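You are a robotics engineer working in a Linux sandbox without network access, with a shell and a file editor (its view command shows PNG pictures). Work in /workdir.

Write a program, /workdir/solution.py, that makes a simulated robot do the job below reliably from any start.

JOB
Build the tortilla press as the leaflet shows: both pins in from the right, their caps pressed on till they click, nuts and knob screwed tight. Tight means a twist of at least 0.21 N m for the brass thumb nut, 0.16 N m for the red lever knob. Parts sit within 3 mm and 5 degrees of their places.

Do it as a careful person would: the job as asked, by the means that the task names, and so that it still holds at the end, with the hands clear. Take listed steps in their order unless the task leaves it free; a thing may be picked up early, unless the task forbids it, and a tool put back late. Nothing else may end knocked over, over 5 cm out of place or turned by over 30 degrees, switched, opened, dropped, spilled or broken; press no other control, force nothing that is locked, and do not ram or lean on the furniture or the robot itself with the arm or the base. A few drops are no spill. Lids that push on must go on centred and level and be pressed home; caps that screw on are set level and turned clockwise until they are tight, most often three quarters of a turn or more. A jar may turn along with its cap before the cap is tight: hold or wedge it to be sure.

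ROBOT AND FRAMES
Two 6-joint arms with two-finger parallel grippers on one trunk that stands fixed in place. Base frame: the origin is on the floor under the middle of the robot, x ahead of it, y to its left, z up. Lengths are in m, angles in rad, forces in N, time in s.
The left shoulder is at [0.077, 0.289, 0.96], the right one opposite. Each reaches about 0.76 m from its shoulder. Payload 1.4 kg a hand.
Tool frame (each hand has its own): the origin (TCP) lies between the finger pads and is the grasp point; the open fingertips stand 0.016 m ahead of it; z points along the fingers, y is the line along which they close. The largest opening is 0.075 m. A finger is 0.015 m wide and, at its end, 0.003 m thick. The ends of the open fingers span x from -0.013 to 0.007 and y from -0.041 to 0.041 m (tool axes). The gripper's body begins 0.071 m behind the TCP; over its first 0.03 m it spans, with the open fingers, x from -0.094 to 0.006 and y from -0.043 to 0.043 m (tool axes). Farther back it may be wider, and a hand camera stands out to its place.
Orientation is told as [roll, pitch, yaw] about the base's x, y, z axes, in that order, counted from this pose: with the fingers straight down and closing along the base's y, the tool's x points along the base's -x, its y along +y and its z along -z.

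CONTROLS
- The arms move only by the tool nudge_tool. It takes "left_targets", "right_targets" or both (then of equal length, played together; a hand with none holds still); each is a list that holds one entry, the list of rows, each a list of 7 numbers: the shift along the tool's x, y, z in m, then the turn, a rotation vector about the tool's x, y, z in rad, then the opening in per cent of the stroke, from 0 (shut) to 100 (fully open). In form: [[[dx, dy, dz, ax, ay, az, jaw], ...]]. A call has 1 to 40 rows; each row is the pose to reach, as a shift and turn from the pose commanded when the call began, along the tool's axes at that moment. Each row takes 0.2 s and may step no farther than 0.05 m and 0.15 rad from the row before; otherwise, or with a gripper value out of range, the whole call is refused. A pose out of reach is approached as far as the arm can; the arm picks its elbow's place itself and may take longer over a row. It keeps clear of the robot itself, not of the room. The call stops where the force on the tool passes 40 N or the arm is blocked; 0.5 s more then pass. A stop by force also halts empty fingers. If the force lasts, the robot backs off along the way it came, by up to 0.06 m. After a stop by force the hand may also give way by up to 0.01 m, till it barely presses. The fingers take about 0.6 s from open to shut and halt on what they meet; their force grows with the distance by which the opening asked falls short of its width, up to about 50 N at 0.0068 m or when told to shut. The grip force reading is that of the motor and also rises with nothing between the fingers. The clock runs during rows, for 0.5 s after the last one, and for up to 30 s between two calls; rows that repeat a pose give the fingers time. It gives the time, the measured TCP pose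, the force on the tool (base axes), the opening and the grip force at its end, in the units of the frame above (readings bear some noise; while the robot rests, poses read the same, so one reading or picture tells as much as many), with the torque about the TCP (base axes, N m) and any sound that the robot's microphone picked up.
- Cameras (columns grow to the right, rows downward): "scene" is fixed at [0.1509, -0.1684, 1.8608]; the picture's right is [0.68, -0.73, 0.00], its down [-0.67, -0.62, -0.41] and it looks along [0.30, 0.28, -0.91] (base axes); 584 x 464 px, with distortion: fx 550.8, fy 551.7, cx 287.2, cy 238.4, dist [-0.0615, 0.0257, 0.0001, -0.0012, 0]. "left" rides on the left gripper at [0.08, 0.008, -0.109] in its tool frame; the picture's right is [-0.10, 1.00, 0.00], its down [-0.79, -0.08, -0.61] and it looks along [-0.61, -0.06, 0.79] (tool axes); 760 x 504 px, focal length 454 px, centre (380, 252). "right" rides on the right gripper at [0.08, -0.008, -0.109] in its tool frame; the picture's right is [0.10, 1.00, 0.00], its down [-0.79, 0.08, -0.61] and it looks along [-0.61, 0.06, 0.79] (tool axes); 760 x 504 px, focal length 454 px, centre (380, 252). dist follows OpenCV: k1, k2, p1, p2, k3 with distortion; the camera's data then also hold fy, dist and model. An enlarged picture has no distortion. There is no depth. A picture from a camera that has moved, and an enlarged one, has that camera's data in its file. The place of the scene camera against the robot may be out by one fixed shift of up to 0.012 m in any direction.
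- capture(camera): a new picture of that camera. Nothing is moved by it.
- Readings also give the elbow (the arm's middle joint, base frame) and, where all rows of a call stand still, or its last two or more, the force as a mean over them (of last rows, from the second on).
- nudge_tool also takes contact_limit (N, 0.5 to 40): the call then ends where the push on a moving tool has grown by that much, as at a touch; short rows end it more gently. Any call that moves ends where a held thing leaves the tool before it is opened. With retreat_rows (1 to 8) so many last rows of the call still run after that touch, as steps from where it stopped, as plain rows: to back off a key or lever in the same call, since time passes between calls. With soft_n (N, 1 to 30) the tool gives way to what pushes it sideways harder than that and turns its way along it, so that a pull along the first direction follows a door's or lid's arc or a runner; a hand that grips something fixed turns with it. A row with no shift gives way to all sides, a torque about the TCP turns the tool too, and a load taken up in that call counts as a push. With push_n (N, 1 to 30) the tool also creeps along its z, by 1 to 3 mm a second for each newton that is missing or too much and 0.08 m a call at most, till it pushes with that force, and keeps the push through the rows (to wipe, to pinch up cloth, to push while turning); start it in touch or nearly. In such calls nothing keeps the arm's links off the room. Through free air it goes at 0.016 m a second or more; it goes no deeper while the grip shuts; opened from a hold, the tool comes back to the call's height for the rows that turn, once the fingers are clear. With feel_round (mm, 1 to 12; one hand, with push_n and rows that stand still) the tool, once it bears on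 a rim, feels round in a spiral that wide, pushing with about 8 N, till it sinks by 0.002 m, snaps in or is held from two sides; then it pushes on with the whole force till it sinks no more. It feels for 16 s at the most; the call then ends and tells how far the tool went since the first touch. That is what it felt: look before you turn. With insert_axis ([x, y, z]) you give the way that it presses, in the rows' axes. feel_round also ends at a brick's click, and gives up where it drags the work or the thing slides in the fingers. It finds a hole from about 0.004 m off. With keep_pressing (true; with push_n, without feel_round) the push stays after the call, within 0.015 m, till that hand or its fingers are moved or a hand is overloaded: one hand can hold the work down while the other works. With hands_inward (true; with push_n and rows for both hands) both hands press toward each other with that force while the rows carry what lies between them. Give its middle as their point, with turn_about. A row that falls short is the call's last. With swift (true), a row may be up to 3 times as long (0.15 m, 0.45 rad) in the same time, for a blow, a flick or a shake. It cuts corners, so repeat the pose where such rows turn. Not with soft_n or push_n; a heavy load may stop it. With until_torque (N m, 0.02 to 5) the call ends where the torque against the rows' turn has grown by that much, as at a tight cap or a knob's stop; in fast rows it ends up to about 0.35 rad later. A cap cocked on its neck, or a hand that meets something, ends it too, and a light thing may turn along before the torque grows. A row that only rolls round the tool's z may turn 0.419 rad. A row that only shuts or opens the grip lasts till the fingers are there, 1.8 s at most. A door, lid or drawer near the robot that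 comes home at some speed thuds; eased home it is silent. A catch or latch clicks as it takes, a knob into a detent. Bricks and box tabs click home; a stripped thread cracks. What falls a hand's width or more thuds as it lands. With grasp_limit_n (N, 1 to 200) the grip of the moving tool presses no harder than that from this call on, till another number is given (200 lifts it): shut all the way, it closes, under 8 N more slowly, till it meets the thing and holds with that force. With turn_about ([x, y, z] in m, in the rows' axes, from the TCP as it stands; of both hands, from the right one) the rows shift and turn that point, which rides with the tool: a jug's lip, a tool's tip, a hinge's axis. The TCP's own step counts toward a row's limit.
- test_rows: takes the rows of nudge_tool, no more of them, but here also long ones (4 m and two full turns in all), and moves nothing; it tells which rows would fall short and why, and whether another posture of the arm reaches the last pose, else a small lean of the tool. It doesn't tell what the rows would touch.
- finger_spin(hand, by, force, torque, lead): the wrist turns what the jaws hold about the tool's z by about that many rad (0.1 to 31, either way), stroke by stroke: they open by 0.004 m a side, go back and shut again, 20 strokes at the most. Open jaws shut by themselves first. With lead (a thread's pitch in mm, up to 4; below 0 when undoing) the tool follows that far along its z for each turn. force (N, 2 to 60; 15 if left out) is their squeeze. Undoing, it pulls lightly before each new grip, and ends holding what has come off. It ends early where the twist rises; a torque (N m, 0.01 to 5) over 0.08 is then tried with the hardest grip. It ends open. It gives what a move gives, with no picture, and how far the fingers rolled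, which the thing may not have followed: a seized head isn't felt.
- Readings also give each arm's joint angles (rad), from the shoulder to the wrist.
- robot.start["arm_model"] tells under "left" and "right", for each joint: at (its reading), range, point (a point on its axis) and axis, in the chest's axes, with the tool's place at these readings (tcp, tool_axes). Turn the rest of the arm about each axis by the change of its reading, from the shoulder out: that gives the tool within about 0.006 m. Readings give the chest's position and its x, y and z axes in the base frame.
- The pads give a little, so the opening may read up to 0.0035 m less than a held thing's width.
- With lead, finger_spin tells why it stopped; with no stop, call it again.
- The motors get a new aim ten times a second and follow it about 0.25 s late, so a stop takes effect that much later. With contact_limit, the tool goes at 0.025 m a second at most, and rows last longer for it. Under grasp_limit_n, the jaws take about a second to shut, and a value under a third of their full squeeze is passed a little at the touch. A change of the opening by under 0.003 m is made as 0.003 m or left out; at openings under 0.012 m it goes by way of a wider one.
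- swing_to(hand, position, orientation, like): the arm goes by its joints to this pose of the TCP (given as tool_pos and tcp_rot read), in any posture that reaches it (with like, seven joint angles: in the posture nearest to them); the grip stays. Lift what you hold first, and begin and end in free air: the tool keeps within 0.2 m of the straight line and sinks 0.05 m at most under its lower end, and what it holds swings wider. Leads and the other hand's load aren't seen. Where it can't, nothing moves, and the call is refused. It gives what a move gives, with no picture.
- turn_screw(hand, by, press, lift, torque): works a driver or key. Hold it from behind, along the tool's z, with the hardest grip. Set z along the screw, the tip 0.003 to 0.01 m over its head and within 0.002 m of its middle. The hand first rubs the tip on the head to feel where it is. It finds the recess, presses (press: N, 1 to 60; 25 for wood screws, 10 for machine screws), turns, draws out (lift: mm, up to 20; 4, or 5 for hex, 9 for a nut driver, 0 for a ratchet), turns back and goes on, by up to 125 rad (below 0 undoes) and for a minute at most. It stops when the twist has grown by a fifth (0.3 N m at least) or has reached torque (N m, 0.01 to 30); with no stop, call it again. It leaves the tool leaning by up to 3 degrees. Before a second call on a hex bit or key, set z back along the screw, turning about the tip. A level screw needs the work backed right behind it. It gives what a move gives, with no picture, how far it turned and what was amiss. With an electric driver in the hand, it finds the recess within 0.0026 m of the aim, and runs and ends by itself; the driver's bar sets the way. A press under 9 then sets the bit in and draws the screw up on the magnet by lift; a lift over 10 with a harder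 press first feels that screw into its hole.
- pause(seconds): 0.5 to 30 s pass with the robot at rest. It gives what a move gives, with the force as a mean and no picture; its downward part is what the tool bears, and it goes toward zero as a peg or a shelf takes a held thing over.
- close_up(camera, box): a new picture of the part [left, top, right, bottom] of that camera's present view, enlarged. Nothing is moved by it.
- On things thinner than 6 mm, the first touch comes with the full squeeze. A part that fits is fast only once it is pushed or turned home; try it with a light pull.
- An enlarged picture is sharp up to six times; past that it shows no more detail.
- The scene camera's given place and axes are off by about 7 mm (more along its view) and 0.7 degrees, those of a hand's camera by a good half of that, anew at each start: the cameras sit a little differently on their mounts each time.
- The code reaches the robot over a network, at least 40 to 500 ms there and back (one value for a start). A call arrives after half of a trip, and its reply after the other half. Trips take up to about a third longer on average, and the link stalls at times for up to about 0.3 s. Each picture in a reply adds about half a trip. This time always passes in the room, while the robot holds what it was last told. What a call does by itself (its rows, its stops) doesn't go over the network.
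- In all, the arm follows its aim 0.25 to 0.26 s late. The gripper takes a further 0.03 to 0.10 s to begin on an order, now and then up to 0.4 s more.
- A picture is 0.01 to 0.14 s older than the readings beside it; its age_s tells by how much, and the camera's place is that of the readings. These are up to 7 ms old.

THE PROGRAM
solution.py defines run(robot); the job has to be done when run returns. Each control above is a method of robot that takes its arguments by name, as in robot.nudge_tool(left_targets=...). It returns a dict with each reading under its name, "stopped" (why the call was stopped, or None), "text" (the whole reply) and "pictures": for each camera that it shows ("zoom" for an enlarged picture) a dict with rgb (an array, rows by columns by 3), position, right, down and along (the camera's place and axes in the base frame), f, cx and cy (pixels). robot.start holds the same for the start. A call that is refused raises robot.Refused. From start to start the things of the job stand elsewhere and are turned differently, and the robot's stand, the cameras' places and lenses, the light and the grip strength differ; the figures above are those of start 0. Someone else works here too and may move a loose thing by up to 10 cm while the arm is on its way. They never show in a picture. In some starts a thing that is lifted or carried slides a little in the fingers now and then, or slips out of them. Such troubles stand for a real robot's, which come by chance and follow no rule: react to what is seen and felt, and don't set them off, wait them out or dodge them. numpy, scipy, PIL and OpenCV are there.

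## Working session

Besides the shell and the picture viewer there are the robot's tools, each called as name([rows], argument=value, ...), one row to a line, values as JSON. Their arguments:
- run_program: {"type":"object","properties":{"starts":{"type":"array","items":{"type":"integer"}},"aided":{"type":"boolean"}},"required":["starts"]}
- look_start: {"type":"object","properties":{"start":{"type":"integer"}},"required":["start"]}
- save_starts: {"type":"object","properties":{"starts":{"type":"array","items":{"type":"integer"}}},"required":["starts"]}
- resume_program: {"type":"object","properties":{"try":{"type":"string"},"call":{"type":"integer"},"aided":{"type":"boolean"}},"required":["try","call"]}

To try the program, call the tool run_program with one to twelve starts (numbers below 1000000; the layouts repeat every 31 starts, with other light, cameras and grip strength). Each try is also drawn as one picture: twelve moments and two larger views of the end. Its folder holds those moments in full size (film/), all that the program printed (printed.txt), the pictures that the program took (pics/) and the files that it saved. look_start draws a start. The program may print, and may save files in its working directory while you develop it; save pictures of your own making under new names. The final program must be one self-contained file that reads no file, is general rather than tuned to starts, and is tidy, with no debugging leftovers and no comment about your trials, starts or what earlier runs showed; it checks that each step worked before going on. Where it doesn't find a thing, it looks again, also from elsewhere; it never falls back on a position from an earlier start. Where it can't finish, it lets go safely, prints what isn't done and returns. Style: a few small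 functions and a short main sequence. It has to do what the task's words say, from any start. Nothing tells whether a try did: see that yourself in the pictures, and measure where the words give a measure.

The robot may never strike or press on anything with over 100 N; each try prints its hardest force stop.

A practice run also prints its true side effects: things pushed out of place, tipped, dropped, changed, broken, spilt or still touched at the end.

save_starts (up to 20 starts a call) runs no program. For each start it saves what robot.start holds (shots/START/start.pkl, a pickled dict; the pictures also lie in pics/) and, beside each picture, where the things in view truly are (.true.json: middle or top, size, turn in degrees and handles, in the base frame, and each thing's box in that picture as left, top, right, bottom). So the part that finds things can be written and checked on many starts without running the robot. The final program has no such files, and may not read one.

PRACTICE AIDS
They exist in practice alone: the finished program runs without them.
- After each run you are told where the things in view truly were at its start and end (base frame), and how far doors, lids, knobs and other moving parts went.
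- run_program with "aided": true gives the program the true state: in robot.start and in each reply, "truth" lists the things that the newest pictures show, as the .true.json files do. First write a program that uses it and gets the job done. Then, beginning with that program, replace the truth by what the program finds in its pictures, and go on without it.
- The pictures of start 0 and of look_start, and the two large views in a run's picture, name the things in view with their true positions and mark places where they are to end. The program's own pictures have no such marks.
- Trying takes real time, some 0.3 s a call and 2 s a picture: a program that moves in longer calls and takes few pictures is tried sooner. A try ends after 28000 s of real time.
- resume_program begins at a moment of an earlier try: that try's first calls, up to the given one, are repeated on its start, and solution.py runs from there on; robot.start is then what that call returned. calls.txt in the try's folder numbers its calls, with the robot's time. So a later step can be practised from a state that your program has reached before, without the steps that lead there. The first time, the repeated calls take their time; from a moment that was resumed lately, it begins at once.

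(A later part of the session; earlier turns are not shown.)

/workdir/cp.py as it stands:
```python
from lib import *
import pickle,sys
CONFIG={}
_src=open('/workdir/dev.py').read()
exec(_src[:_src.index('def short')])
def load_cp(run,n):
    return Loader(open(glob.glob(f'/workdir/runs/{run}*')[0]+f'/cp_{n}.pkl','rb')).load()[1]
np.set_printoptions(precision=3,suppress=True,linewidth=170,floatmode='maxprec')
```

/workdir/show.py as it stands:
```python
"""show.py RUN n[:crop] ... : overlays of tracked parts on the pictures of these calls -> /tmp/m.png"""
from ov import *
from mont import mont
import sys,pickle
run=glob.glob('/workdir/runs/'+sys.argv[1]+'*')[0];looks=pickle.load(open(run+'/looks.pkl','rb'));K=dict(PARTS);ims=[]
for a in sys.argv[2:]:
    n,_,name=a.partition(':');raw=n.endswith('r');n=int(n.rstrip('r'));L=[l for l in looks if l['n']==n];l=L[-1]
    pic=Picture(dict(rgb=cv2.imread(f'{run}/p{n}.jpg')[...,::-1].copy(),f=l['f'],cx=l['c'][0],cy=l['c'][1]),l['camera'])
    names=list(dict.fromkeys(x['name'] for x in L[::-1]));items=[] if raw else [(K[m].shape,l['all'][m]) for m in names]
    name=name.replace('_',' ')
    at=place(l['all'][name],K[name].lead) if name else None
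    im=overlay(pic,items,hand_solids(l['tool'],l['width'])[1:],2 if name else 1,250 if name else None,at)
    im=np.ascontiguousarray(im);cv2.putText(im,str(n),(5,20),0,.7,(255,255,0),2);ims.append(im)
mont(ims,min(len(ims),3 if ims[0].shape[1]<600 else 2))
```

```bash
cd /workdir && cat src/d_parts.py src/f_arm.py
```

```text
# ---------------------------------------------------------------- the parts
# Sizes in mm. Each part goes into its place along its own -z; on the press, x points to the hinge, y to the left.

class Kind:
    def __init__(self, shape, paint, mass=0., sites=(), rests=(np.eye(4),), falls=(), entry=0, lead=(0, 0, 0),
                 turns=1, two_ways=False, torque=0.):
        """A site is a point to grip, the axis to close along, the width there and an extra cost. Rests are the ways in
        which the part lies, falls those that it may take when dropped. The entry is how far from its place it first
        meets its mate, and the lead where. It looks the same in so many turns about z."""
        self.shape, self.paint, self.mass, self.rests, self.falls = shape, paint, mass, rests, falls
        self.entry, self.lead, self.is_round = entry * MM, np.array(lead) * MM, turns == ROUND
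        self.two_ways, self.torque = two_ways, torque
        self.likes = spin(Z, np.arange(turns) * 2 * np.pi / turns)
        cloud = RANDOM.uniform(shape.corners.min(0), shape.corners.max(0), (6000, 3))
        inside = cloud[shape.distance(cloud) < 0]
        self.centre = inside.mean(0) * [not self.is_round, not self.is_round, 1]
        self.core = inside[shape.distance(inside) < -.0015][:40]
        self.grasps = [grasp for site in sites for grasp in grasps_at(self, *site)]


class Grasp:
    def __init__(self, tool, width, cost=0., play=.016):
        self.tool, self.width, self.cost = tool, width, cost
        self.opening = min(width + play, .075)


def grasps_at(kind, point, axis, width, cost=0):
    """Tool poses in the part's frame, for each lean of the fingers and each depth of their bite."""
    site = frame(np.array(point) * MM, axis, np.cross(axis, X) if axis[2] else Z)
    patch = place(site, list(product(np.linspace(-.012, .012, 9) * (not kind.is_round), [0], np.linspace(-.012, .012, 25))))
    patch = patch[kind.shape.distance(patch + axis * (width / 2 - 2) * MM) < 0]
    leans = [*range(15, 150, 15), *[37, 52, 67] * (kind.torque > 0)] if kind.is_round else range(-60, 75, 15)
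    for lean, flip, bite in product(leans, (0, np.pi), (0, 4, 7, 11, 15)):
        tool = site @ spin(Y, lean * DEG) @ spin(Z, flip) @ DOWN @ pose((bite * MM - TIP) * Z)
        x, _, z = place(inv(tool), patch).T
        touch = np.mean((z < TIP - MM) & (x < .0055) & (x > .9 * (z - TIP) - .0045))
        hand = np.concatenate([place(T, shape.skin) for shape, T in hand_solids(tool, (width + 8) * MM)])
        if touch > .12 and kind.shape.distance(hand).min() > .0015:
            off_centre = norm(site[:2, 3] - kind.centre[:2])
            yield Grasp(tool, width * MM, cost + .12 / touch + 1.5 * np.exp(-bite / 4) + 4 * off_centre)


def lying(height, tilt=90, axis=Y):
    return pose([0, 0, height * MM], axis * tilt * DEG)


def pin(length, mass, site):
    shape = Shape(rods=[(2, (0, 0, 0), 15.8, 9.3, .6), (2, (0, 0, -length), (4, length + 1), (2.3, 3.9, 3.9), 0)], fault=.7)
    return Kind(shape, STEEL, mass, [site], [lying(9.3, 90 - 5.4 / length / DEG)],
                entry=length, lead=(0, 0, -length), turns=ROUND, two_ways=True)


ROUND = 24
DARK, LIGHT, STEEL, RED, BRASS = (.55, .42), (.47, .8), (.1, .12), (1.35, .18), (.35, 1.4)
BASE = Kind(Shape(
    [((-132, -85, 0), (111.8, 85, 30.3), 2), ((107.4, -63, 29), (114.9, 63, 41.8), .5),
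     ((83.2, 62, 29), (114.9, 85, 54), .5), ((83.2, -85, 29), (114.9, -62, 54), .5)],
    [(2, (-110, 68 * s, 29), 34.5, 3.9, 0) for s in BOTH],
    rings=[(1, (95, y * s, 42.1), 4.6, out * s) for s in BOTH for y, out in ((85, 1), (62, -1))]
    + [(2, (-110, 68 * s, 64.2), 3, 1) for s in BOTH] + [(2, (0, 0, 30.3), 70, 1)]), DARK)
PLATE = Kind(Shape(
    [((-79.5, -80, 0), (80.1, 80, 22), 1.5), ((-75.1, -20, 19), (65.4, 20, 39.8), 1.5),
     ((77, -61.1, 2.7), (88, 61.1, 20.7), .3)],
    [(1, (95, -61.1, 12.1), 122.2, 11.5, .3)] + [(2, (x, 0, 39), 12.2, 3.85, 0) for x in (12.1, 40.1)],
    rings=[(1, (95, 61.1 * s, 12.1), 4.4, s) for s in BOTH] + [(2, (x, 0, 52.2), 2.8, 1) for x in (12.1, 40.1)]),
    DARK, .45, [((8, 0, 31), Y, 40), ((26.1, 0, 47), X, 35.7, 5)], entry=23, lead=(95, 0, 0))
BLOCK = Kind(Shape([((-27, -18, 0), (27, 18, 21.7), .5)], rings=[(2, (14 * s, 0, 21.7), 4.7, 1) for s in BOTH]),
             LIGHT, .03, [((0, 0, 11), Y, 36), ((0, 0, 11), X, 54)], falls=[lying(18, 90, X), lying(27)],
             entry=12.4, turns=2)
FORK = Kind(Shape(
    [((-20, -85, 0), (20, 85, 12), .5), ((4.7, -17, 11), (17.8, 17, 61.8), .5),
     ((-17.8, 15.8, 11), (17.8, 30, 93.2), .5), ((-17.8, -30, 11), (17.8, -15.8, 93.2), .5)],
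    rings=[(1, (0, y * s, 75.5), 4.6, out * s) for s in BOTH for y, out in ((30, 1), (15.8, -1))]
    + [(2, (0, 68 * s, 12), 4.7, 1) for s in BOTH]),
    LIGHT, .12, [((0, 0, 80), Y, 60)] + [((0, 23 * s, 80), X, 35.6) for s in BOTH],
    falls=[lying(20, 91.5 * s) for s in BOTH], entry=34, two_ways=True)
LEVER = Kind(Shape(
    [((7.8, -14.8, -12.1), (249.6, 14.8, 12.1), 1.5)],
    [(1, (0, -14.8, 0), 29.6, 12.9, .3), (2, (228.7, 0, 11), 14.5, 3.9, 0)],
    rings=[(1, (0, 14.8 * s, 0), 4.5, s) for s in BOTH] + [(2, (228.7, 0, 26.2), 3, 1)]),
    DARK, .12, [((x, 0, 0), Y, 29.6) for x in (120, 85, 155)] + [((85, 0, 0), s * Z, 24.2) for s in BOTH],
    [lying(12.5, 0)], [lying(14.8, 90 * s, X) for s in BOTH], entry=31, two_ways=True)
LONG_PIN, SHORT_PIN = pin(184.7, .1, ((0, 0, -60), Y, 7.8)), pin(74.5, .06, ((0, 0, 8), Y, 18.6))
CAP = Kind(Shape(rods=[(2, (0, 0, 0), (19.1, 22.1), (9, 9, 5.9), 0)], rings=[(2, (0, 0, 0), 4.2, -1)]),
           RED, .005, [((0, 0, 11), Y, 18)], [lying(9), np.eye(4)], [lying(22.1, 180)],
           entry=12, turns=ROUND, two_ways=True)
NUT = Kind(Shape(rods=[(2, (0, 0, 0), 9, 8.9, .3), (2, (0, 0, 8), 12.2, 13.8, .3)],
                 rings=[(2, (0, 0, 20.2), 4.2, 1), (2, (0, 0, 0), 4.2, -1)], fault=.3),
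           BRASS, .05, [((0, 0, 14), Y, 27.4)], [np.eye(4), lying(13.4), lying(7.8, 61), lying(20.2, 180)],
           entry=22, turns=ROUND, torque=.21)
KNOB = Kind(Shape(rods=[(2, (0, 0, 0), 17, 10, .3), (2, (0, 0, 15), (6, 20, 26), (10, 17, 17, 11), 0)],
                  rings=[(2, (0, 0, 0), 4.2, -1)]),
            RED, .03, [((0, 0, 27), Y, 34)], [lying(18.8, 95), np.eye(4)], [lying(41, 180)],
            entry=14, turns=ROUND, torque=.16)

KNOB_STEM = RANDOM.permutation(rod_corners(2, (0, 0, 2), 6, 7)) * MM
KNOB.core[::2] = KNOB_STEM[:20]
HEAD_GRASPS = SHORT_PIN.grasps
CRADLES = {kind: Shape(rods=[(2, (0, 0, z - 5), 10, 9, 0) for z in at])
           for kind, at in ((LONG_PIN, (-12, -160)), (SHORT_PIN, (-12, -55)), (CAP, (10,)))}

# ---------------------------------------------------------------- what is believed about parts and arms

class Belief:
    """The covariance of a Kalman filter, whose members keep their own means."""

    def __init__(self):
        self.cov, self.members = np.zeros((0, 0)), []

    def add(self, member, cov):
        first = len(self.cov)
        self.cov = block_diag(self.cov, cov)
        self.members.append(member)
        return slice(first, len(self.cov))

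    def fade(self, slot, keep, cov):
        self.cov[slot] *= keep
        self.cov[:, slot] *= keep
        self.cov[slot, slot] += cov

    def update(self, rates, info, pull):
        cross = self.cov @ rates.T
        gain = cross @ inv(np.eye(len(info)) + info @ rates @ cross)
        self.cov -= gain @ info @ cross.T
        self.cov = (self.cov + self.cov.T) / 2
        for member in self.members:
            member.correct((gain @ pull)[member.slot])


class Thing:
    """Something with a pose, counted from its parent (a part or a hand) or else from the robot's base."""

    def __init__(self, belief, name, kind=None):
        self.belief, self.name, self.kind = belief, name, kind
        self.parent, self.local, self.sure, self.strayed, self.last, self.not_at = None, None, False, False, None, []
        self.slot, self.cradled = belief.add(self, np.zeros((6, 6))), kind in CRADLES

    @property
    def pose(self):
        return self.parent.pose @ self.local if self.parent else self.local

    @property
    def known(self):
        return self.local is not None and (not self.parent or self.parent.known)

    @property
    def middle(self):
        return place(self.pose, self.kind.shape.middle)

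    @property
    def rests(self):
        return [*self.kind.rests, *self.kind.falls * self.strayed]

    def rates(self):
        rates = self.parent.rates() if self.parent else np.zeros((6, len(self.belief.cov)))
        rates[:, self.slot] += adjoint(self.pose)
        return rates

    def correct(self, change):
        if self.local is not None:
            self.local = nudged(self.local, change)

    def attach(self, parent, T, cov=np.zeros((6, 6))):
        self.parent, self.local = parent, inv(parent.pose) @ T if parent else T
        self.belief.fade(self.slot, 0, cov)

    def slide(self, shift):
        """Follows a shift along its own axis only."""
        self.correct(np.r_[Z * (shift @ self.pose[:3, 2]), 0, 0, 0])
        self.doubt([0, 0, .2], 0, self.pose)

    def lose(self, mistaken=False):
        self.not_at = [*self.not_at, self.middle] if mistaken else []
        self.cradled = mistaken and self.cradled and not self.strayed
        self.last, self.parent, self.local, self.sure, self.strayed = self.middle, None, None, False, True

    def doubt(self, shift, turn, axes=None):
        self.belief.fade(self.slot, 1, part_spread(self.kind, self.pose, shift, turn, axes))


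def part_spread(kind, T, shift, turn, axes=None):
    """Doubt about a part's pose, given in some axes (or the base's, at its middle), in the part's own axes."""
    A = adjoint(inv(T) @ (pose(place(T, kind.shape.middle)) if axes is None else axes))
    A[5] *= not kind.is_round
    return A @ spread(shift, turn) @ A.T


class Arm:
    """Each joint truly stands off its reading by an offset, a flex under torque, backlash and a changing rest."""
    known = True
    ERRORS = np.array([[0, -8, 0, 0, 0, 0], [0, 1, .1, 7, 6, 6], [1, 0, 0, 1.2, 1.7, .7], [0] * 6]) * 1e-3
    DOUBTS = np.array([[22, 14, 10, 28, 28, 55], [.5, .4, .6, 3, 5, 3],
                       [.7, .3, .3, 1.5, 1.5, 1], [1.2, 1.2, 1.5, 3, 3, 3]]) * 1e-3

    def __init__(self, robot, side, belief):
        self.robot, self.side, self.belief = robot, side, belief
        self.errors, self.slot = self.ERRORS.copy(), belief.add(self, np.diag(self.DOUBTS.ravel() ** 2))
        self.q, self.target, self.goal, self.way, self.trim, self.push, self.outside = None, *np.zeros((6, 6))
        self.held, self.braced, self.grasp, self.carrying, self.clicks, self.tries = None, None, None, False, 0, 0
        self.read(robot.start)
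        self.command, self.adrift, self.jaw, self.partner = tool_pose(side, self.q), True, self.width, None
        self.camera = Thing(belief, "camera")
        self.camera.attach(self, self.pose @ MOUNT[side], spread([2.8, 2.8, 3.8], .25))

    def read(self, reply):
        T = pose(reply[self.side + "_tool_pos"], Rotation.from_euler("xyz", reply[self.side + "_tcp_rot"]).as_rotvec())
        q = joints_for(self.side, T @ DOWN)
        if self.q is not None:
            keep = np.exp(-norm(q - self.q) / .25)
            self.errors[3] *= keep
            self.trim *= np.exp(-(norm(q - self.q) / .5) ** 2)
            self.belief.fade(slice(self.slot.stop - 6, self.slot.stop), keep, np.diag(self.DOUBTS[3] ** 2) * (1 - keep ** 2))
        self.q, self.width, self.reply = q, reply[self.side + "_grip_width"], reply
        self.force = reply[self.side + "_contact_force"] + (9.81 * self.held.kind.mass if self.carrying else 0) * Z
        self.torque, self.factors = np.array(reply[self.side + "_wrist_torque"]), self.error_factors(q, self.outside)
        before = self.pose if self.braced else None
        self.correct(np.zeros(24))
        if self.braced:
            self.braced.slide((self.pose - before)[:3, 3])

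    def error_factors(self, q, outside):
        torques = own_torques(self.side, q) + outside
        return np.array([np.ones(6), torques, np.clip(torques / .1 - self.way, -1, 1), np.ones(6)])

    def correct(self, change):
        self.errors += change.reshape(4, 6)
        self.joints = self.q + (self.errors * self.factors).sum(0)
        self.pose = tool_pose(self.side, self.joints)

    def rates(self):
        rates = np.zeros((6, len(self.belief.cov)))
        rates[:, self.slot] = np.tile(joint_twists(self.side, self.joints).T, 4) * self.factors.ravel()
        return rates

    def room(self, T):
        return room(joints_for(self.side, T) - self.errors[0])

    def solids(self):
        return arm_solids(self.side, self.joints, self.width)

    def picture(self, focus=None, reach=.083):
        """A new picture, enlarged to show no more than some reach round a point."""
        point = Z if focus is None else place(inv(self.camera.pose), focus)
        share = View.f * reach / max(point[2], .01) / View.centre[1]
        if focus is None or share > .8:
            return Picture(self.robot.capture(camera=self.side)["pictures"][self.side], self.camera.pose)
        half = View.centre * max(share, .25)
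        middle = np.clip(View(self.camera.pose).project(point), half, View.size - half)
        box = np.r_[middle - half, middle + half].round().astype(int).tolist()
        return Picture(self.robot.close_up(camera=self.side, box=box)["pictures"]["zoom"], self.camera.pose)

    def aims(self, path, push):
        """The commands that bring the soft joints truly along a path, under the load and a growing push."""
        aims = []
        for k, q in enumerate(path, 1):
            load = -(self.push + (push - self.push) * k / len(path))
            if self.carrying:
                centre = place(tool_pose(self.side, q) @ self.held.local, self.held.kind.centre)
                load = load + wrench(centre, -9.81 * self.held.kind.mass * Z)
            moved = abs(q - self.goal) > .004
            self.way, self.goal = np.where(moved, np.sign(q - self.goal), self.way), np.where(moved, q, self.goal)
            self.outside = joint_twists(self.side, q) @ load
            reading = q - (self.errors * self.error_factors(q, self.outside)).sum(0)
            aims.append(reading - self.outside / STIFFNESS + FRICTION * self.way + self.trim)
        self.push, self.target = push, path[-1]
        return tool_pose(self.side, np.array(aims))

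    def follow(self, path, jaw=None, push=np.zeros(6), rest=1):
        """Goes along a path of joint angles, one a row; jaw is the opening at its end, or for each row."""
        aims = self.aims(path, push)
        jaws = np.broadcast_to(self.jaw if jaw is None else jaw, len(aims))
        rows = []
        for before, aim, self.jaw in zip([self.command, *aims], aims, jaws):
            step = twist(inv(before) @ aim)
            rows += [(T, self.jaw) for T in line(before, aim, int(max(norm(step[:3]) / .045, norm(step[3:]) / .14)) + 1)]
        rows += rows[-1:] * rest
        while rows:
            now, rows = rows[:40], rows[40:]
            targets = [[*twist(inv(self.command) @ T).tolist(), float(np.clip(jaw / .00075, 0, 100))] for T, jaw in now]
            reply = self.robot.nudge_tool(**{self.side + "_targets": [targets]})
            for arm in (self, self.partner):
                arm.outside = arm.outside * (not reply["stopped"])
                arm.read(reply)
            self.command = now[-1][0]
            self.clicks += "snap" in reply["text"]
            if reply["stopped"] or "out of reach" in reply["text"]:
                for arm in (self, self.partner) if reply["stopped"] else (self,):
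                    arm.command, arm.adrift, arm.push = tool_pose(arm.side, arm.q), True, np.zeros(6)
                raise (Trouble if reply["stopped"] else FellShort)(f"the {self.side} arm was stopped")

    def move(self, T, speed=.02, **how):
        """Goes straight to a pose, at so many metres a row."""
        step = twist(inv(self.pose) @ T)
        steps = int(max(norm(step[:3]) / speed, norm(step[3:]) / (5 * speed))) + 1
        self.follow(joints_for(self.side, line(self.pose, T, steps)), **how)

    def miss(self, T, point=(0, 0, .01)):
        """How far a point of the tool is from where it is in a pose, with a share for the turn."""
        return norm(place(self.pose, point) - place(T, point)) + .02 * norm(twist(inv(T) @ self.pose)[3:])

    def steer(self, T, point, gain):
        """Trims the commands by what a point of the tool has missed a pose; slight turns are left to the friction."""
        turn = twist(inv(self.pose) @ T)[3:]
        goal = self.pose @ pose(turn=turn - np.clip(turn, -.006, .006))
        goal[:3, 3] += place(T, point) - place(goal, point)
        self.trim = np.clip(self.trim + gain * (joints_for(self.side, goal) - self.joints), -.06, .06)

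    def settle(self, T, within, point=(0, 0, .01)):
        """Goes to a pose, till a point of the tool has truly got there or the hand touches something."""
        for gain in (.8, .6, .5, .3):
            self.move(T)
            touching = norm(self.force) > 4.5
            if touching or self.miss(T, point) < within:
                break
            self.steer(T, point, gain)
        if self.miss(T, point) > (.005 if touching else .009):
            raise Trouble(f"the {self.side} hand is held up by something")

    def grip(self, jaw):
        self.follow([self.joints], jaw, self.push, rest=3)

    def anchor(self):
        """In free air, makes the commanded pose known again."""
        T, joints = self.command @ DOWN, list(self.reply[self.side + "_joint angles"])
        angles = Rotation.from_matrix(T[:3, :3]).as_euler("xyz").tolist()
        with suppress(self.robot.Refused):
            self.read(self.robot.swing_to(hand=self.side, position=T[:3, 3].tolist(), orientation=angles, like=joints))
            self.adrift = False
```

```bash
cd /workdir && cat sum.sh tr.sh && for s in 28 29 30 47 49 57 94 97 102 104 105; do echo "== $s"; grep PRINT runs/034_start$s/trace.txt | cut -c1-150; done
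```

```text
#!/bin/bash
# sum.sh RUN : short summary of a traced run
grep -E "PRINT|checkpoint|> do_step|< (stroke|drive|verify)|< recheck True|Error|heard|REFUSED|STOP|out of reach|> put_down" /workdir/runs/$1*/trace.txt | grep -v "checkpoint do_step" | sed 's/  */ /g; s/cpu [0-9]*//; s/\[ /[/g; s/offset //; s/ None//; s/seat of //' | sed -e 's/< stroke \([^ ]*\) \[[^]]* \([^ ]*\)\].*/S \1 \2/' | cut -c1-${W:-140} | awk '{ if ($3=="S") {printf "%.2f ",$4; s=1} else {if (s) print ""; s=0; print} }'
#!/bin/bash
# tr.sh RUN FROM TO [grep -v pattern]
awk -v a=$2 -v b=$3 '($1~/^[0-9]+$/ && $1>=a && $1<=b) || /^[A-Za-z<].*(Error|Trouble)/' /workdir/runs/$1*/trace.txt | grep -v -E "${4:-^$}" | sed -e 's/true tilt/t/; s/  */ /g; s/, /,/g; s/ cpu [0-9]*//; s/ None//; s/nudge //' | cut -c1-${W:-150}
== 28
 206  493.4  PRINT first cap: the first cap sits badly in the fingers 
 460 1125.1  PRINT first nut: the second nut could not be brought to another place 
 478 1240.6  PRINT first nut: the second nut could not be brought to another place 
 524 1440.4  PRINT first nut: the second nut could not be brought to another place 
 542 1551.2  PRINT first nut: the second nut could not be brought to another place 
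 562 1679.6  PRINT first nut: the second nut could not be brought to another place 
1385 3982.4  PRINT knob: the left arm was stopped 
1415 4107.5  PRINT knob: the knob is not where it was 
1436 4181.0  PRINT knob: the knob is not where it was 
1727 5198.4 PRINT calls 1727 time 5198.4 cpu 1007 NoneType: None
== 29
1060 2575.2  PRINT knob: the right arm was stopped 
1085 2688.8  PRINT knob: the knob is not where it was 
1114 2785.6  PRINT knob: the fingers missed the knob 
1165 3031.7  PRINT knob: the knob is not where it was 
1203 3197.7  PRINT knob: the knob is not where it was 
1222 3271.3  PRINT knob: the knob is not where it was 
1265 3469.9  PRINT knob: the knob is not where it was 
1291 3583.8  PRINT knob: the knob is not where it was 
1543 4450.9 PRINT calls 1543 time 4450.9 cpu 499 NoneType: None
== 30
  71  181.0  PRINT plate: the plate is not home 
1127 3100.1  PRINT second cap: the fingers missed the second cap 
1580 4022.9  PRINT second cap: the second cap does not go into its place 
1616 4137.4  PRINT second cap: no grasp brings the second cap to its place 
1965 5198.0 PRINT calls 1965 time 5198.0 cpu 622 NoneType: None
== 47
  99  206.1  PRINT plate: the plate is not home 
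1492 3716.7 PRINT calls 1492 time 3716.7 cpu 348 NoneType: None
== 49
1494 4366.0 PRINT calls 1494 time 4366.0 cpu 399 NoneType: None
== 57
 102  294.1  PRINT long pin: the long pin is not where it was 
 871 2487.3  PRINT second nut: the fingers have lost the second nut 
1481 4103.1 PRINT calls 1481 time 4103.1 cpu 306 NoneType: None
== 94
 196  561.5  PRINT long pin: the long pin could not be made out 
1548 3988.3 PRINT calls 1548 time 3988.3 cpu 370 NoneType: None
== 97
1240 3250.9 PRINT calls 1240 time 3250.9 cpu 241 NoneType: None
== 102
 372  777.7  PRINT block: the left arm was stopped 
1405 3539.0 PRINT calls 1405 time 3539.0 cpu 314 NoneType: None
== 104
 745 1684.0  PRINT second nut: the second nut sits badly in the fingers 
1019 2368.7  PRINT lever: the lever is not home 
1475 3500.1 PRINT calls 1475 time 3500.1 cpu 352 NoneType: None
== 105
1342 3750.5 PRINT calls 1342 time 3750.5 cpu 282 NoneType: None
```

```bash
cd /workdir && cat dev.py && cat t_e.py
```

```text
# ======== development tracing (never in the final file)
import pickle,time,os,sys,json,traceback,io
np.set_printoptions(precision=1,suppress=True,linewidth=200,floatmode='fixed')
NAMES={'press base':['base'],'pressing plate':['plate'],'pressure block':['block'],'lever fork':['fork'],'press lever':['lever'],'long pin':['long pin'],'short pin':['short pin'],'red pin cap':['first cap','second cap'],'brass thumb nut':['first nut','second nut'],'red lever knob':['knob']}
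class Dev: n=0;t=0;depth=0;cell=None;looks=[];out=None;truth={};calls=[];robot=None
def log(*a):
    Dev.out.write(f"{Dev.n:4d} {Dev.t:6.1f} "+' '*Dev.depth+' '.join(str(x) for x in a)+'\n');Dev.out.flush()
def things_of(t,T):
    if isinstance(t,dict):
        if 'name' in t: T.append(t)
        else:
            for v in t.values(): things_of(v,T)
    elif isinstance(t,list):
        for v in t: things_of(v,T)
    return T
class Spy:
    def __init__(s,robot): s.robot=robot;s.start=robot.start;s.Refused=robot.Refused
    def __getattr__(s,name):
        if name.startswith('__'): raise AttributeError(name)
        def call(**k):
            if Dev.t>CONFIG.get('cap',5200): raise KeyboardInterrupt
            try: r=getattr(s.robot,name)(**k)
            except s.robot.Refused as e: Dev.n+=1;log('REFUSED',name,e);raise
            Dev.n+=1;Dev.t=r.get('time',Dev.t);Dev.truth=things_of(r.get('truth'),[]) or Dev.truth
            Dev.calls.append((Dev.n,name,k,{a:b for a,b in r.items() if a not in('pictures','truth')}))
            if name in('capture','close_up'):
                Dev.pic=(Dev.n,r['pictures'][k['camera'] if name=='capture' else 'zoom']);Dev.saved=False
            else:
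                side=k.get('hand') or [a for a in('left','right') if a+'_targets' in k][0] if name!='pause' else 'left'
                rows=len(k[side+'_targets'][0]) if side+'_targets' in k else ''
                extra=[l for l in r['text'].splitlines() if not l.startswith(('time','left_','right_','chest','left joints','right joints'))]
                log('.',name[:5],side[0],rows,{a:b for a,b in k.items() if a not in('left_targets','right_targets','hand','position','like','orientation')} or '',
                    f"w{r[side+'_grip_width']*1e3:.1f} g{r[side+'_gripper_force']} F{r.get(side+'_mean force',r[side+'_contact_force'])} T{r[side+'_wrist_torque']}",'STOP '+str(r['stopped']) if r['stopped'] else '',*extra)
            return r
        return call
def truth_error(part):
    ts=[t for t in Dev.truth if part.name in NAMES.get(t['name'],())]
    if not ts or not part.known: return ''
    t=min(ts,key=lambda t:norm(part.middle-t['centre']))
    return f"err{(part.middle-t['centre'])*1e3} true tilt {t['tilt']} yaw {t['yaw']}"
def statics():
    out={}
    for k,v in globals().items():
        if isinstance(v,(Kind,Shape)): out[k]=v
        if isinstance(v,Kind): out[k+'.shape']=v.shape
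        if isinstance(v,dict) and k.isupper():
            for i,x in enumerate(v.values()):
                if isinstance(x,Shape): out[f'{k}.{i}']=x
    out.update({k:globals()[k] for k in('Cell','Arm','Thing','Belief','Grasp','Seat')})
    return out
class Saver(pickle.Pickler):
    def persistent_id(s,o):
        if isinstance(o,Spy): return 'robot'
        if isinstance(o,(Kind,Shape,type)): return next((k for k,v in statics().items() if v is o),None)
class Loader(pickle.Unpickler):
    def persistent_load(s,k): return Dev.robot if k=='robot' else statics()[k]
def checkpoint(tag):
    if not Dev.cell: return
    for arm in Dev.cell.arms: arm.reply={k:v for k,v in arm.reply.items() if k not in('pictures','truth')}
    with open(f'cp_{Dev.n}.pkl','wb') as f: Saver(f).dump((Dev.n,Dev.cell))
    log('== checkpoint',tag)
def short(x):
    if isinstance(x,Thing): return x.name
    if isinstance(x,Arm): return x.side
    if isinstance(x,Seat): return 'seat of '+x.part.name
    if isinstance(x,(bool,np.bool_,int,str)) or x is None: return str(x)
    if isinstance(x,float): return f'{x:.4g}'
    if isinstance(x,Station): return f'station({x.arm.side})'
    if isinstance(x,(list,tuple)) and len(x)<5: return '['+','.join(short(y) for y in x)+']'
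    return ''
def traced(name,cp=False):
    f=globals()[name]
    def g(*a,**k):
        if cp and Dev.cell: checkpoint(name)
        log('>',name,*[short(x) for x in a if short(x)]);Dev.depth+=1;t0=time.process_time()
        try: r=f(*a,**k)
        except Trouble as e: Dev.depth-=1;log('<',name,'TROUBLE',e);raise
        Dev.depth-=1
        seat=next((x for x in a if isinstance(x,Seat)),None)
        note=f'offset {seat.offset()*1e3} turn {twist(inv(seat.pose())@seat.part.pose)[3:]/DEG}' if seat and seat.part.known else ''
        if r is not None or note or time.process_time()-t0>3: log('<',name,short(r),note,f'cpu {time.process_time()-t0:.0f}')
        return r
    globals()[name]=g
for _n in 'fetch insert regrasp survey hunt search search_press snap inspect plan_fetch take_hold pick_up carry let_go put_down make_room watch press_together align drive park way_round press_cap screw_down verify recover tighten'.split():
    if _n in globals(): traced(_n)
for _n in 'centre_lever recheck place_part fit_pin fit_cap screw_on peck stroke set_aside free_hands locate'.split(): traced(_n)
traced('do_step',True);STEPS=[(*s[:4],globals()[s[4].__name__ if 0 else n]) for s,n in zip(STEPS,[s[4].__name__ for s in STEPS])]
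_print=print
def print(*a): log('PRINT',*a,'' if isinstance(sys.exc_info()[1],Trouble) else traceback.format_exc());_print(*a);checkpoint('trouble')
_track=track
def track(cell,arm,picture,thing,shape=None):
    before=inv(arm.camera.pose)@thing.pose
    fit=_track(cell,arm,picture,thing,shape)
    if not Dev.saved:
        Dev.saved=True;cv2.imwrite(f'p{Dev.pic[0]}.jpg',picture.rgb[...,::-1],[1,95])
    if thing.kind:
        Dev.looks.append(dict(n=Dev.pic[0],f=picture.f,c=picture.centre,camera=arm.camera.pose,name=thing.name,pose=thing.pose,fit=fit.pose,good=fit.good,tool=arm.pose,width=arm.width,all={p.name:p.pose for p in cell.parts.values() if p.known},truth=Dev.truth))
        if not fit.hidden: log('see' if fit.good else 'NOT',arm.side[0],thing.name,f'n{len(fit.edges.at)} sh{fit.share:.2f} m{fit.merit:.2f}',fit.change[:3]*1e3,fit.change[3:]/DEG,truth_error(thing))
    return fit
_settle=Arm.settle
def settle(self,T,within,point=(0,0,.01)):
    _settle(self,T,within,point);log(f'settled {self.miss(T,point)*1e3:.1f}')
Arm.settle=settle
_Cell=Cell.__init__
def init(self,robot):
    _Cell(self,robot);Dev.cell=self
    if CONFIG.get('cp'):
        Dev.n,cell=Loader(open('/workdir/runs/'+CONFIG['cp'],'rb')).load()
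        self.__dict__.update(cell.__dict__);self.arms[0].partner,self.arms[1].partner=self.arms[::-1]
        for a in self.arms: a.__dict__.setdefault('braced',None)
        for name,mate,local,force,_ in STEPS: self.seats.setdefault(self.parts[name],Seat(self.parts[name],self.parts[mate],local,force))
Cell.__init__=init
_run=run
def run(robot):
    global survey
    Dev.out=open('trace.txt','w');Dev.robot=Spy(robot)
    if CONFIG.get('cp'): survey=lambda cell:None
    if CONFIG.get('steps'): del STEPS[CONFIG['steps']:]
    try: (globals().get('experiment') or _run)(Dev.robot)
    except (Exception,KeyboardInterrupt): log(traceback.format_exc());print(traceback.format_exc()[-600:])
    checkpoint('end');pickle.dump(Dev.looks,open('looks.pkl','wb'));pickle.dump(Dev.calls,open('calls.pkl','wb'))
    print('calls',Dev.n,'time',Dev.t,'cpu',round(time.process_time()))
from cp import *
K=dict(PARTS)
D=pickle.load(open('/tmp/hyp0.pkl','rb'))+pickle.load(open('/tmp/hyp1.pkl','rb'))
def ang(kind,A,B):
    c=A[:3,2]@B[:3,2]
    return np.degrees(np.arccos(np.clip(c,-1,1)))
for d in D:
    kind=K[d['name']];d['kind']=kind
    H=[h for h in d['H'] if h]
    for h in H: h['ang']=ang(kind,h['T'],d['true'])
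    d['good']=[h for h in H if h['ang']<15];d['bad']=[h for h in H if h['ang']>30]
D=[d for d in D if d['good'] and d['bad']]
def base(h): return (h['merit']+.25*h['paint'])*min(1,h['shown']/.8)**.5
def report(name,f,verbose=False):
    s=name+': '
    for kind,kn in ((NUT,'nut'),(KNOB,'knob'),(CAP,'cap'),(BLOCK,'block')):
        m=np.array([max(map(f,d['good']))-max(map(f,d['bad'])) for d in D if d['kind'] is kind]);g=np.array([max(map(f,d['good'])) for d in D if d['kind'] is kind])
        s+=f'{kn} n{len(m)} <0:{(m<0).sum()} <-.06:{(m<-.06).sum()} >.06:{(m>.06).sum()} med{np.median(m):.2f} g{np.percentile(g,5):.2f}/{np.median(g):.2f} | '
    print(s)
if __name__=='__main__':
    report('base',base)
    for k in (.1,.2,.3,.4):
        report(f'w{k}',lambda h:base(h)+k*np.log(h['w']))
        report(f'n{k}',lambda h:base(h)+k*np.log(h['n']/100))
        report(f'cells{k}',lambda h:base(h)+k*np.log(h['cells']/60))
    for kind in (NUT,KNOB,CAP,BLOCK):
        for key in ('w','n','cells','shown'):
            print(key,np.percentile([max(d['good'],key=base)[key] for d in D if d['kind'] is kind],[2,10,50,90]),np.percentile([max(d['bad'],key=base)[key] for d in D if d['kind'] is kind],[2,10,50,90]))
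```

```bash
cd /workdir && W=150 ./tr.sh 034_start30 1085 1200 'see . (base|plate|block|fork|lever|long pin|first cap|first nut|second nut) |park|nudge|\. nudge' | head -120
```

```text
1097 2987.8 < drive True offset [ 0.5 -0.2 -0.3] turn [-0.2 -0.0 -0.1]
1098 2987.8 see r short pin n23 sh0.71 m0.53 [-0.6 0.0 -0.3] [-0.0 0.4 -0.0] 
1098 2987.8 < peck offset [ 0.1 0.4 -1.4] turn [-0.1 -0.0 0.1]
1098 2987.8 > let_go right fork
1101 2993.2 < place_part offset [ 0.1 1.9 -0.2] turn [0.1 0.1 0.3]
1101 2993.2 < fit_pin offset [-0.4 1.9 -0.2] turn [ 0.1 0.1 15.3]
1101 2993.2 > verify seat of short pin
1101 2993.2 > inspect short pin
1105 3011.2 see l short pin n85 sh0.71 m0.66 [ 0.7 -2.1 0.4] [-0.1 -0.0 -0.0] 
1107 3019.7 see l short pin n83 sh0.71 m0.59 [ 0.2 -0.1 0.1] [-0.2 -0.4 -0.0] 
1107 3019.7 < inspect True
1107 3019.7 < verify offset [ 0.6 -0.2 0.1] turn [-0.2 -0.3 -0.0]
1107 3019.7 < do_step offset [ 0.6 -0.2 0.1] turn [-0.2 -0.3 -0.0]
1107 3019.7 == checkpoint do_step
1107 3019.7 > do_step seat of second cap
1107 3019.7 > fit_cap seat of second cap
1107 3019.7 > press_cap seat of second cap seat of short pin
1107 3019.7 > make_room short pin []
1107 3019.7 < make_room [[[station(right)],]]
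1107 3019.7 > fetch second cap
1107 3019.7 > locate second cap
1107 3019.7 > inspect second cap
1110 3036.5 NOT r base n47 sh0.36 m0.32 [-1.1 -4.2 -5.7] [-0.7 0.3 -0.1] 
1110 3036.5 > recheck right second cap
1110 3036.5 < recheck False
1110 3036.5 see r second cap n108 sh0.77 m0.69 [-2.6 3.8 6.0] [-0.4 -1.1 -0.0] 
1111 3036.5 > way_round right second cap
1111 3036.5 < way_round 1.039
1111 3036.5 see r second cap n108 sh0.79 m0.69 [-0.8 0.0 -0.2] [-0.2 0.1 0.0] 
1113 3045.1 > recheck right second cap
1113 3045.1 < recheck False
1113 3045.1 see r second cap n62 sh0.78 m0.71 [-1.0 -0.9 -0.8] [-0.1 0.3 -0.0] 
1114 3045.1 > way_round right second cap
1114 3045.1 < way_round 0.5754
1114 3045.1 see r second cap n62 sh0.81 m0.69 [-0.1 -0.1 0.1] [-0.1 0.0 -0.0] 
1114 3045.1 < inspect True
1114 3045.1 > make_room second cap [,,]
1114 3045.1 > plan_fetch second cap [station(left)]
1114 3045.1 < plan_fetch [[[station(right),station(right)],],[[station(left),station(left)],],[[station(left),station(left)],]]
1114 3045.1 < make_room [[[station(right),station(right)],],[[station(left),station(left)],],[[station(left),station(left)],]]
1114 3045.1 > pick_up second cap station(right)
1114 3045.1 > take_hold right second cap
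1116 3084.7 see r short pin n53 sh0.52 m0.39 [-0.5 -0.1 0.2] [ 0.0 -0.2 -0.0] 
1116 3084.7 see r second cap n102 sh0.79 m0.71 [ 0.4 -0.0 0.2] [ 0.0 -0.3 -0.0] 
1117 3086.8 settled 1.1
1118 3086.8 NOT r short pin n27 sh0.46 m0.26 [-0.4 0.4 0.0] [-0.1 -0.1 -0.0] 
1118 3086.8 see r second cap n102 sh0.79 m0.70 [ 0.2 -0.3 0.5] [-0.0 -0.2 -0.0] 
1121 3091.3 settled 1.1
1125 3096.9 settled 1.1
1127 3100.1 < take_hold TROUBLE the fingers missed the second cap
1127 3100.1 < pick_up TROUBLE the fingers missed the second cap
1127 3100.1 < fetch TROUBLE the fingers missed the second cap
1127 3100.1 < press_cap TROUBLE the fingers missed the second cap
1127 3100.1 < fit_cap TROUBLE the fingers missed the second cap
1127 3100.1 PRINT second cap: the fingers missed the second cap 
1127 3100.1 == checkpoint trouble
1127 3100.1 > free_hands seat of second cap
1127 3100.1 > let_go right short pin
1130 3104.8 > locate base
1130 3104.8 > inspect base
1135 3125.9 < inspect True
1135 3125.9 > locate second cap
1135 3125.9 > hunt second cap
1138 3139.6 > search [] [second cap]
1138 3139.6 < search True
1138 3139.6 > inspect second cap
1140 3150.1 > recheck right second cap
1140 3150.1 < recheck True
1140 3150.1 see r second cap n61 sh0.64 m0.53 [-4.3 0.6 1.0] [0.1 3.6 0.0] 
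1141 3150.1 > way_round right second cap
1141 3150.1 < way_round -1.103
1141 3150.1 see r second cap n104 sh0.67 m0.47 [-0.3 -0.5 1.7] [-2.2 -7.2 -0.0] 
1143 3159.2 > recheck right second cap
1143 3159.2 < recheck False
1143 3159.2 NOT r second cap n101 sh0.49 m0.26 [-5.6 -3.4 -5.4] [ 0.1 1.0 -0.0] 
1143 3159.2 > way_round right second cap
1143 3159.2 < way_round -2.335
1143 3159.2 NOT r second cap n59 sh0.47 m0.31 [-6.1 7.1 5.4] [-2.6 -2.2 0.0] 
1145 3166.3 > recheck right second cap
1145 3166.3 < recheck False
1145 3166.3 NOT r second cap n37 sh0.58 m0.27 [ 3.0 1.4 -11.9] [ 1.1 -2.5 0.0] 
1145 3166.3 > way_round right second cap
1145 3166.3 < way_round -0.3423
1145 3166.3 NOT r second cap n38 sh0.57 m0.28 [ 2.7 1.4 -12.0] [ 0.8 -3.1 0.0] 
1147 3175.1 > recheck right second cap
1147 3175.1 < recheck False
1147 3175.1 see r second cap n62 sh0.66 m0.64 [ 5.3 -8.2 6.3] [-0.9 -2.9 0.0] 
1148 3175.1 > way_round right second cap
1148 3175.1 < way_round -1.514
1148 3175.1 see r second cap n100 sh0.72 m0.63 [-0.9 0.3 2.5] [ 0.9 1.5 -0.0] 
1150 3184.1 > recheck right second cap
1150 3184.1 < recheck False
1150 3184.1 NOT r second cap n35 sh0.20 m0.07 [ 2.4 -3.6 1.6] [ 0.1 -0.1 -0.0] 
1150 3184.1 > way_round right second cap
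1150 3184.1 < way_round -2.549
1150 3184.1 see r second cap n21 sh0.74 m0.80 [ 6.0 4.3 -11.7] [ 1.0 0.6 -0.0] 
1150 3184.1 < inspect True
1150 3184.1 < locate
1150 3184.1 > fit_cap seat of second cap
1150 3184.1 > press_cap seat of second cap seat of short pin
1150 3184.1 > inspect short pin
1153 3197.6 see l short pin n81 sh0.73 m0.60 [0.5 0.1 0.3] [-0.2 -0.0 0.0] 
1155 3205.5 see l short pin n77 sh0.76 m0.60 [ 0.8 -0.5 -0.3] [ 0.1 0.2 -0.0] 
1155 3205.5 < inspect True
1155 3205.5 > fit_pin seat of short pin
1155 3205.5 < fit_pin offset [ 0.6 -0.3 0.2] turn [-0.2 -0.4 -0.0]
1155 3205.5 > make_room short pin []
1155 3205.5 < make_room [[[station(right)],]]
1155 3205.5 > fetch second cap
1155 3205.5 > locate second cap
1155 3205.5 > inspect second cap
1158 3220.7 > recheck right second cap
1158 3220.7 < recheck False
1158 3220.7 see r second cap n28 sh0.59 m0.40 [ 0.6 -1.6 0.2] [-0.4 -2.4 -0.0] 
1160 3229.9 > recheck right second cap
1160 3229.9 < recheck False
1160 3229.9 see r second cap n41 sh0.65 m0.51 [9.6 1.1 4.6] [ 0.5 -6.6 -0.0] 
1160 3229.9 < inspect True
1160 3229.9 > make_room second cap [,,]
1160 3229.9 > plan_fetch second cap [station(left)]
```

```bash
cd /workdir && for s in 28 29 30 47 49 57 94 97 102 104 105; do echo "== $s"; W=400 ./sum.sh 034_start$s | grep -E '^[-0-9. ]+$' | awk '{n=NF; printf "n=%d ... ", n; for(i=n-7;i<=n;i++) if(i>0) printf "%s ", $i; print ""}'; done
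```

```text
== 28
n=95 ... 0.09 0.29 0.56 -0.04 -0.04 0.11 0.33 0.40 
n=89 ... 0.37 0.09 -0.05 -0.19 0.00 0.33 0.33 0.45 
n=60 ... 0.19 0.21 0.22 0.27 0.13 0.33 0.24 0.35 
== 29
n=82 ... 0.35 0.37 0.52 -0.07 0.26 0.26 0.36 0.45 
n=71 ... 0.32 0.29 0.22 0.22 0.13 0.04 0.09 0.39 
n=39 ... 0.01 0.04 -0.06 -0.06 -0.02 0.05 0.34 0.48 
== 30
n=85 ... 0.40 0.06 0.09 -0.02 0.32 0.37 0.38 0.45 
n=89 ... 0.18 0.16 0.08 0.05 -0.06 0.24 0.34 0.38 
n=59 ... -0.04 0.04 0.18 0.19 0.20 0.21 0.98 0.43 
== 47
n=83 ... 0.29 0.28 0.39 -0.01 0.20 0.23 0.35 0.51 
n=76 ... 0.38 0.42 0.01 0.00 0.12 0.33 0.27 0.43 
n=81 ... 0.23 0.30 0.20 0.23 0.29 0.30 0.45 0.38 
== 49
n=108 ... 0.32 0.30 0.46 -0.04 -0.09 0.23 0.34 0.44 
n=85 ... 0.10 0.26 0.14 0.05 -0.06 0.19 0.33 0.40 
n=61 ... 0.04 0.05 0.04 0.11 0.26 0.27 0.54 0.36 
== 57
n=85 ... 0.27 0.35 0.35 0.50 -0.08 -0.04 0.36 0.51 
n=54 ... 0.09 0.12 -0.01 0.06 0.02 0.05 0.08 0.11 
n=32 ... 0.23 0.23 0.02 0.09 0.03 -0.05 0.27 0.48 
n=67 ... 0.03 0.07 0.07 0.09 0.10 0.27 0.36 0.49 
== 94
n=75 ... 0.29 0.37 0.41 0.04 -0.06 0.03 0.28 0.45 
n=102 ... 0.13 0.21 0.25 -0.02 -0.03 0.28 0.36 0.43 
n=54 ... 0.28 0.28 0.31 0.31 0.28 0.59 0.32 0.63 
== 97
n=89 ... 0.27 0.20 0.07 0.01 -0.17 0.23 0.38 0.41 
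n=58 ... 0.33 0.27 0.41 0.15 0.17 0.08 -0.01 0.44 
n=62 ... 0.05 0.02 0.08 0.18 0.17 0.23 0.41 0.40 
== 102
n=82 ... 0.29 0.29 0.39 -0.04 0.13 0.29 0.37 0.39 
n=82 ... 0.35 0.34 0.42 -0.06 -0.02 0.30 0.34 0.40 
n=64 ... 0.24 0.31 0.26 0.46 0.30 0.32 0.25 0.50 
== 104
n=74 ... 0.05 0.22 0.24 0.38 0.18 0.27 0.24 0.47 
n=60 ... 0.04 0.03 0.13 0.37 0.41 -0.04 0.01 0.58 
n=51 ... 0.05 0.00 0.03 0.05 0.12 0.24 0.48 0.45 
== 105
n=63 ... 0.20 0.24 0.03 -0.03 -0.06 0.19 0.28 0.41 
n=83 ... 0.24 0.19 0.14 -0.01 0.05 0.04 0.30 0.52 
n=54 ... 0.09 0.16 0.22 0.24 0.29 0.28 0.35 0.47 
```

```bash
cd /workdir && W=150 ./tr.sh 034_start30 1116 1127 | head -30; cat show2.py; python show2.py 034_start30 1110:second_cap 1118:second_cap 1140:second_cap 1147:second_cap 1150:second_cap 1160:second_cap
```

```text
1116 3084.7 see r base n200 sh0.74 m0.52 [ 1.1 -1.5 -1.2] [-0.1 0.1 -0.2] 
1116 3084.7 see r plate n87 sh0.80 m0.61 [-0.5 0.4 0.4] [ 0.2 0.1 -0.0] 
1116 3084.7 see r long pin n67 sh0.74 m0.63 [-0.6 -0.3 -0.9] [-0.0 0.0 0.0] 
1116 3084.7 see r fork n109 sh0.77 m0.67 [-0.7 -0.3 -0.5] [ 0.0 -0.1 0.1] 
1116 3084.7 see r second nut n88 sh0.74 m0.51 [-0.0 0.1 0.7] [-0.0 0.1 -0.0] 
1116 3084.7 see r lever n56 sh0.77 m0.60 [-0.3 0.1 0.2] [-0.0 -0.0 0.1] 
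1116 3084.7 see r short pin n53 sh0.52 m0.39 [-0.5 -0.1 0.2] [ 0.0 -0.2 -0.0] 
1116 3084.7 see r second cap n102 sh0.79 m0.71 [ 0.4 -0.0 0.2] [ 0.0 -0.3 -0.0] 
1117 3086.8 . r 3 w34.6 g0.1 F[-1.0,-0.1,-0.4] T[-0.03,-0.02,0.0] 
1117 3086.8 settled 1.1
1118 3086.8 see r base n183 sh0.74 m0.52 [ 0.6 -1.1 -0.8] [-0.0 0.2 -0.3] 
1118 3086.8 see r plate n82 sh0.78 m0.64 [-0.1 0.1 -0.9] [-0.4 -0.1 0.1] 
1118 3086.8 see r long pin n61 sh0.77 m0.70 [-0.0 -0.3 -0.4] [-0.0 0.0 -0.0] 
1118 3086.8 see r fork n80 sh0.71 m0.57 [-0.3 -0.1 -0.1] [ 0.0 -0.0 0.1] 
1118 3086.8 see r second nut n67 sh0.73 m0.52 [-0.5 0.1 0.3] [-0.0 0.0 0.0] 
1118 3086.8 see r lever n30 sh0.74 m0.57 [-0.4 0.1 0.8] [ 0.0 -0.0 0.1] 
1118 3086.8 NOT r short pin n27 sh0.46 m0.26 [-0.4 0.4 0.0] [-0.1 -0.1 -0.0] 
1118 3086.8 see r second cap n102 sh0.79 m0.70 [ 0.2 -0.3 0.5] [-0.0 -0.2 -0.0] 
1119 3088.9 . r 2 w34.6 g0.0 F[-0.4,0.1,0.5] T[-0.02,0.0,0.01] 
1120 3090.1 . r 2 w34.6 g0.0 F[1.0,0.2,0.7] T[-0.05,0.01,0.0] 
1121 3091.3 . r 2 w34.6 g0.0 F[1.0,0.3,-0.8] T[-0.03,-0.04,0.03] 
1121 3091.3 settled 1.1
1122 3092.9 . r 4 w25.5 g50.9 F[1.04,-0.15,-0.05] T[-0.02,0.0,-0.03] 
1123 3094.5 . r 4 w34.2 g0.1 F[0.49,-0.18,-0.48] T[-0.01,0.01,0.02] 
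1124 3095.7 . r 2 w34.2 g0.1 F[-0.7,-1.0,-0.9] T[0.03,0.01,-0.01] 
1125 3096.9 . r 2 w34.2 g0.0 F[-0.6,-0.3,-0.1] T[-0.03,-0.05,0.02] 
1125 3096.9 settled 1.1
1126 3098.5 . r 4 w0.0 g36.0 F[-0.2,-0.77,5.75] T[0.0,0.01,-0.02] 
1127 3100.1 . r 4 w33.8 g0.1 F[-0.12,-0.33,-0.01] T[-0.02,-0.01,0.0] 
1127 3100.1 < take_hold TROUBLE the fingers missed the second cap
"""show2.py RUN n:part ... : like show.py but centred on the part's origin"""
import sys
s=open('/workdir/show.py').read().replace("K[name].lead)","np.zeros(3))")
exec(s)
```

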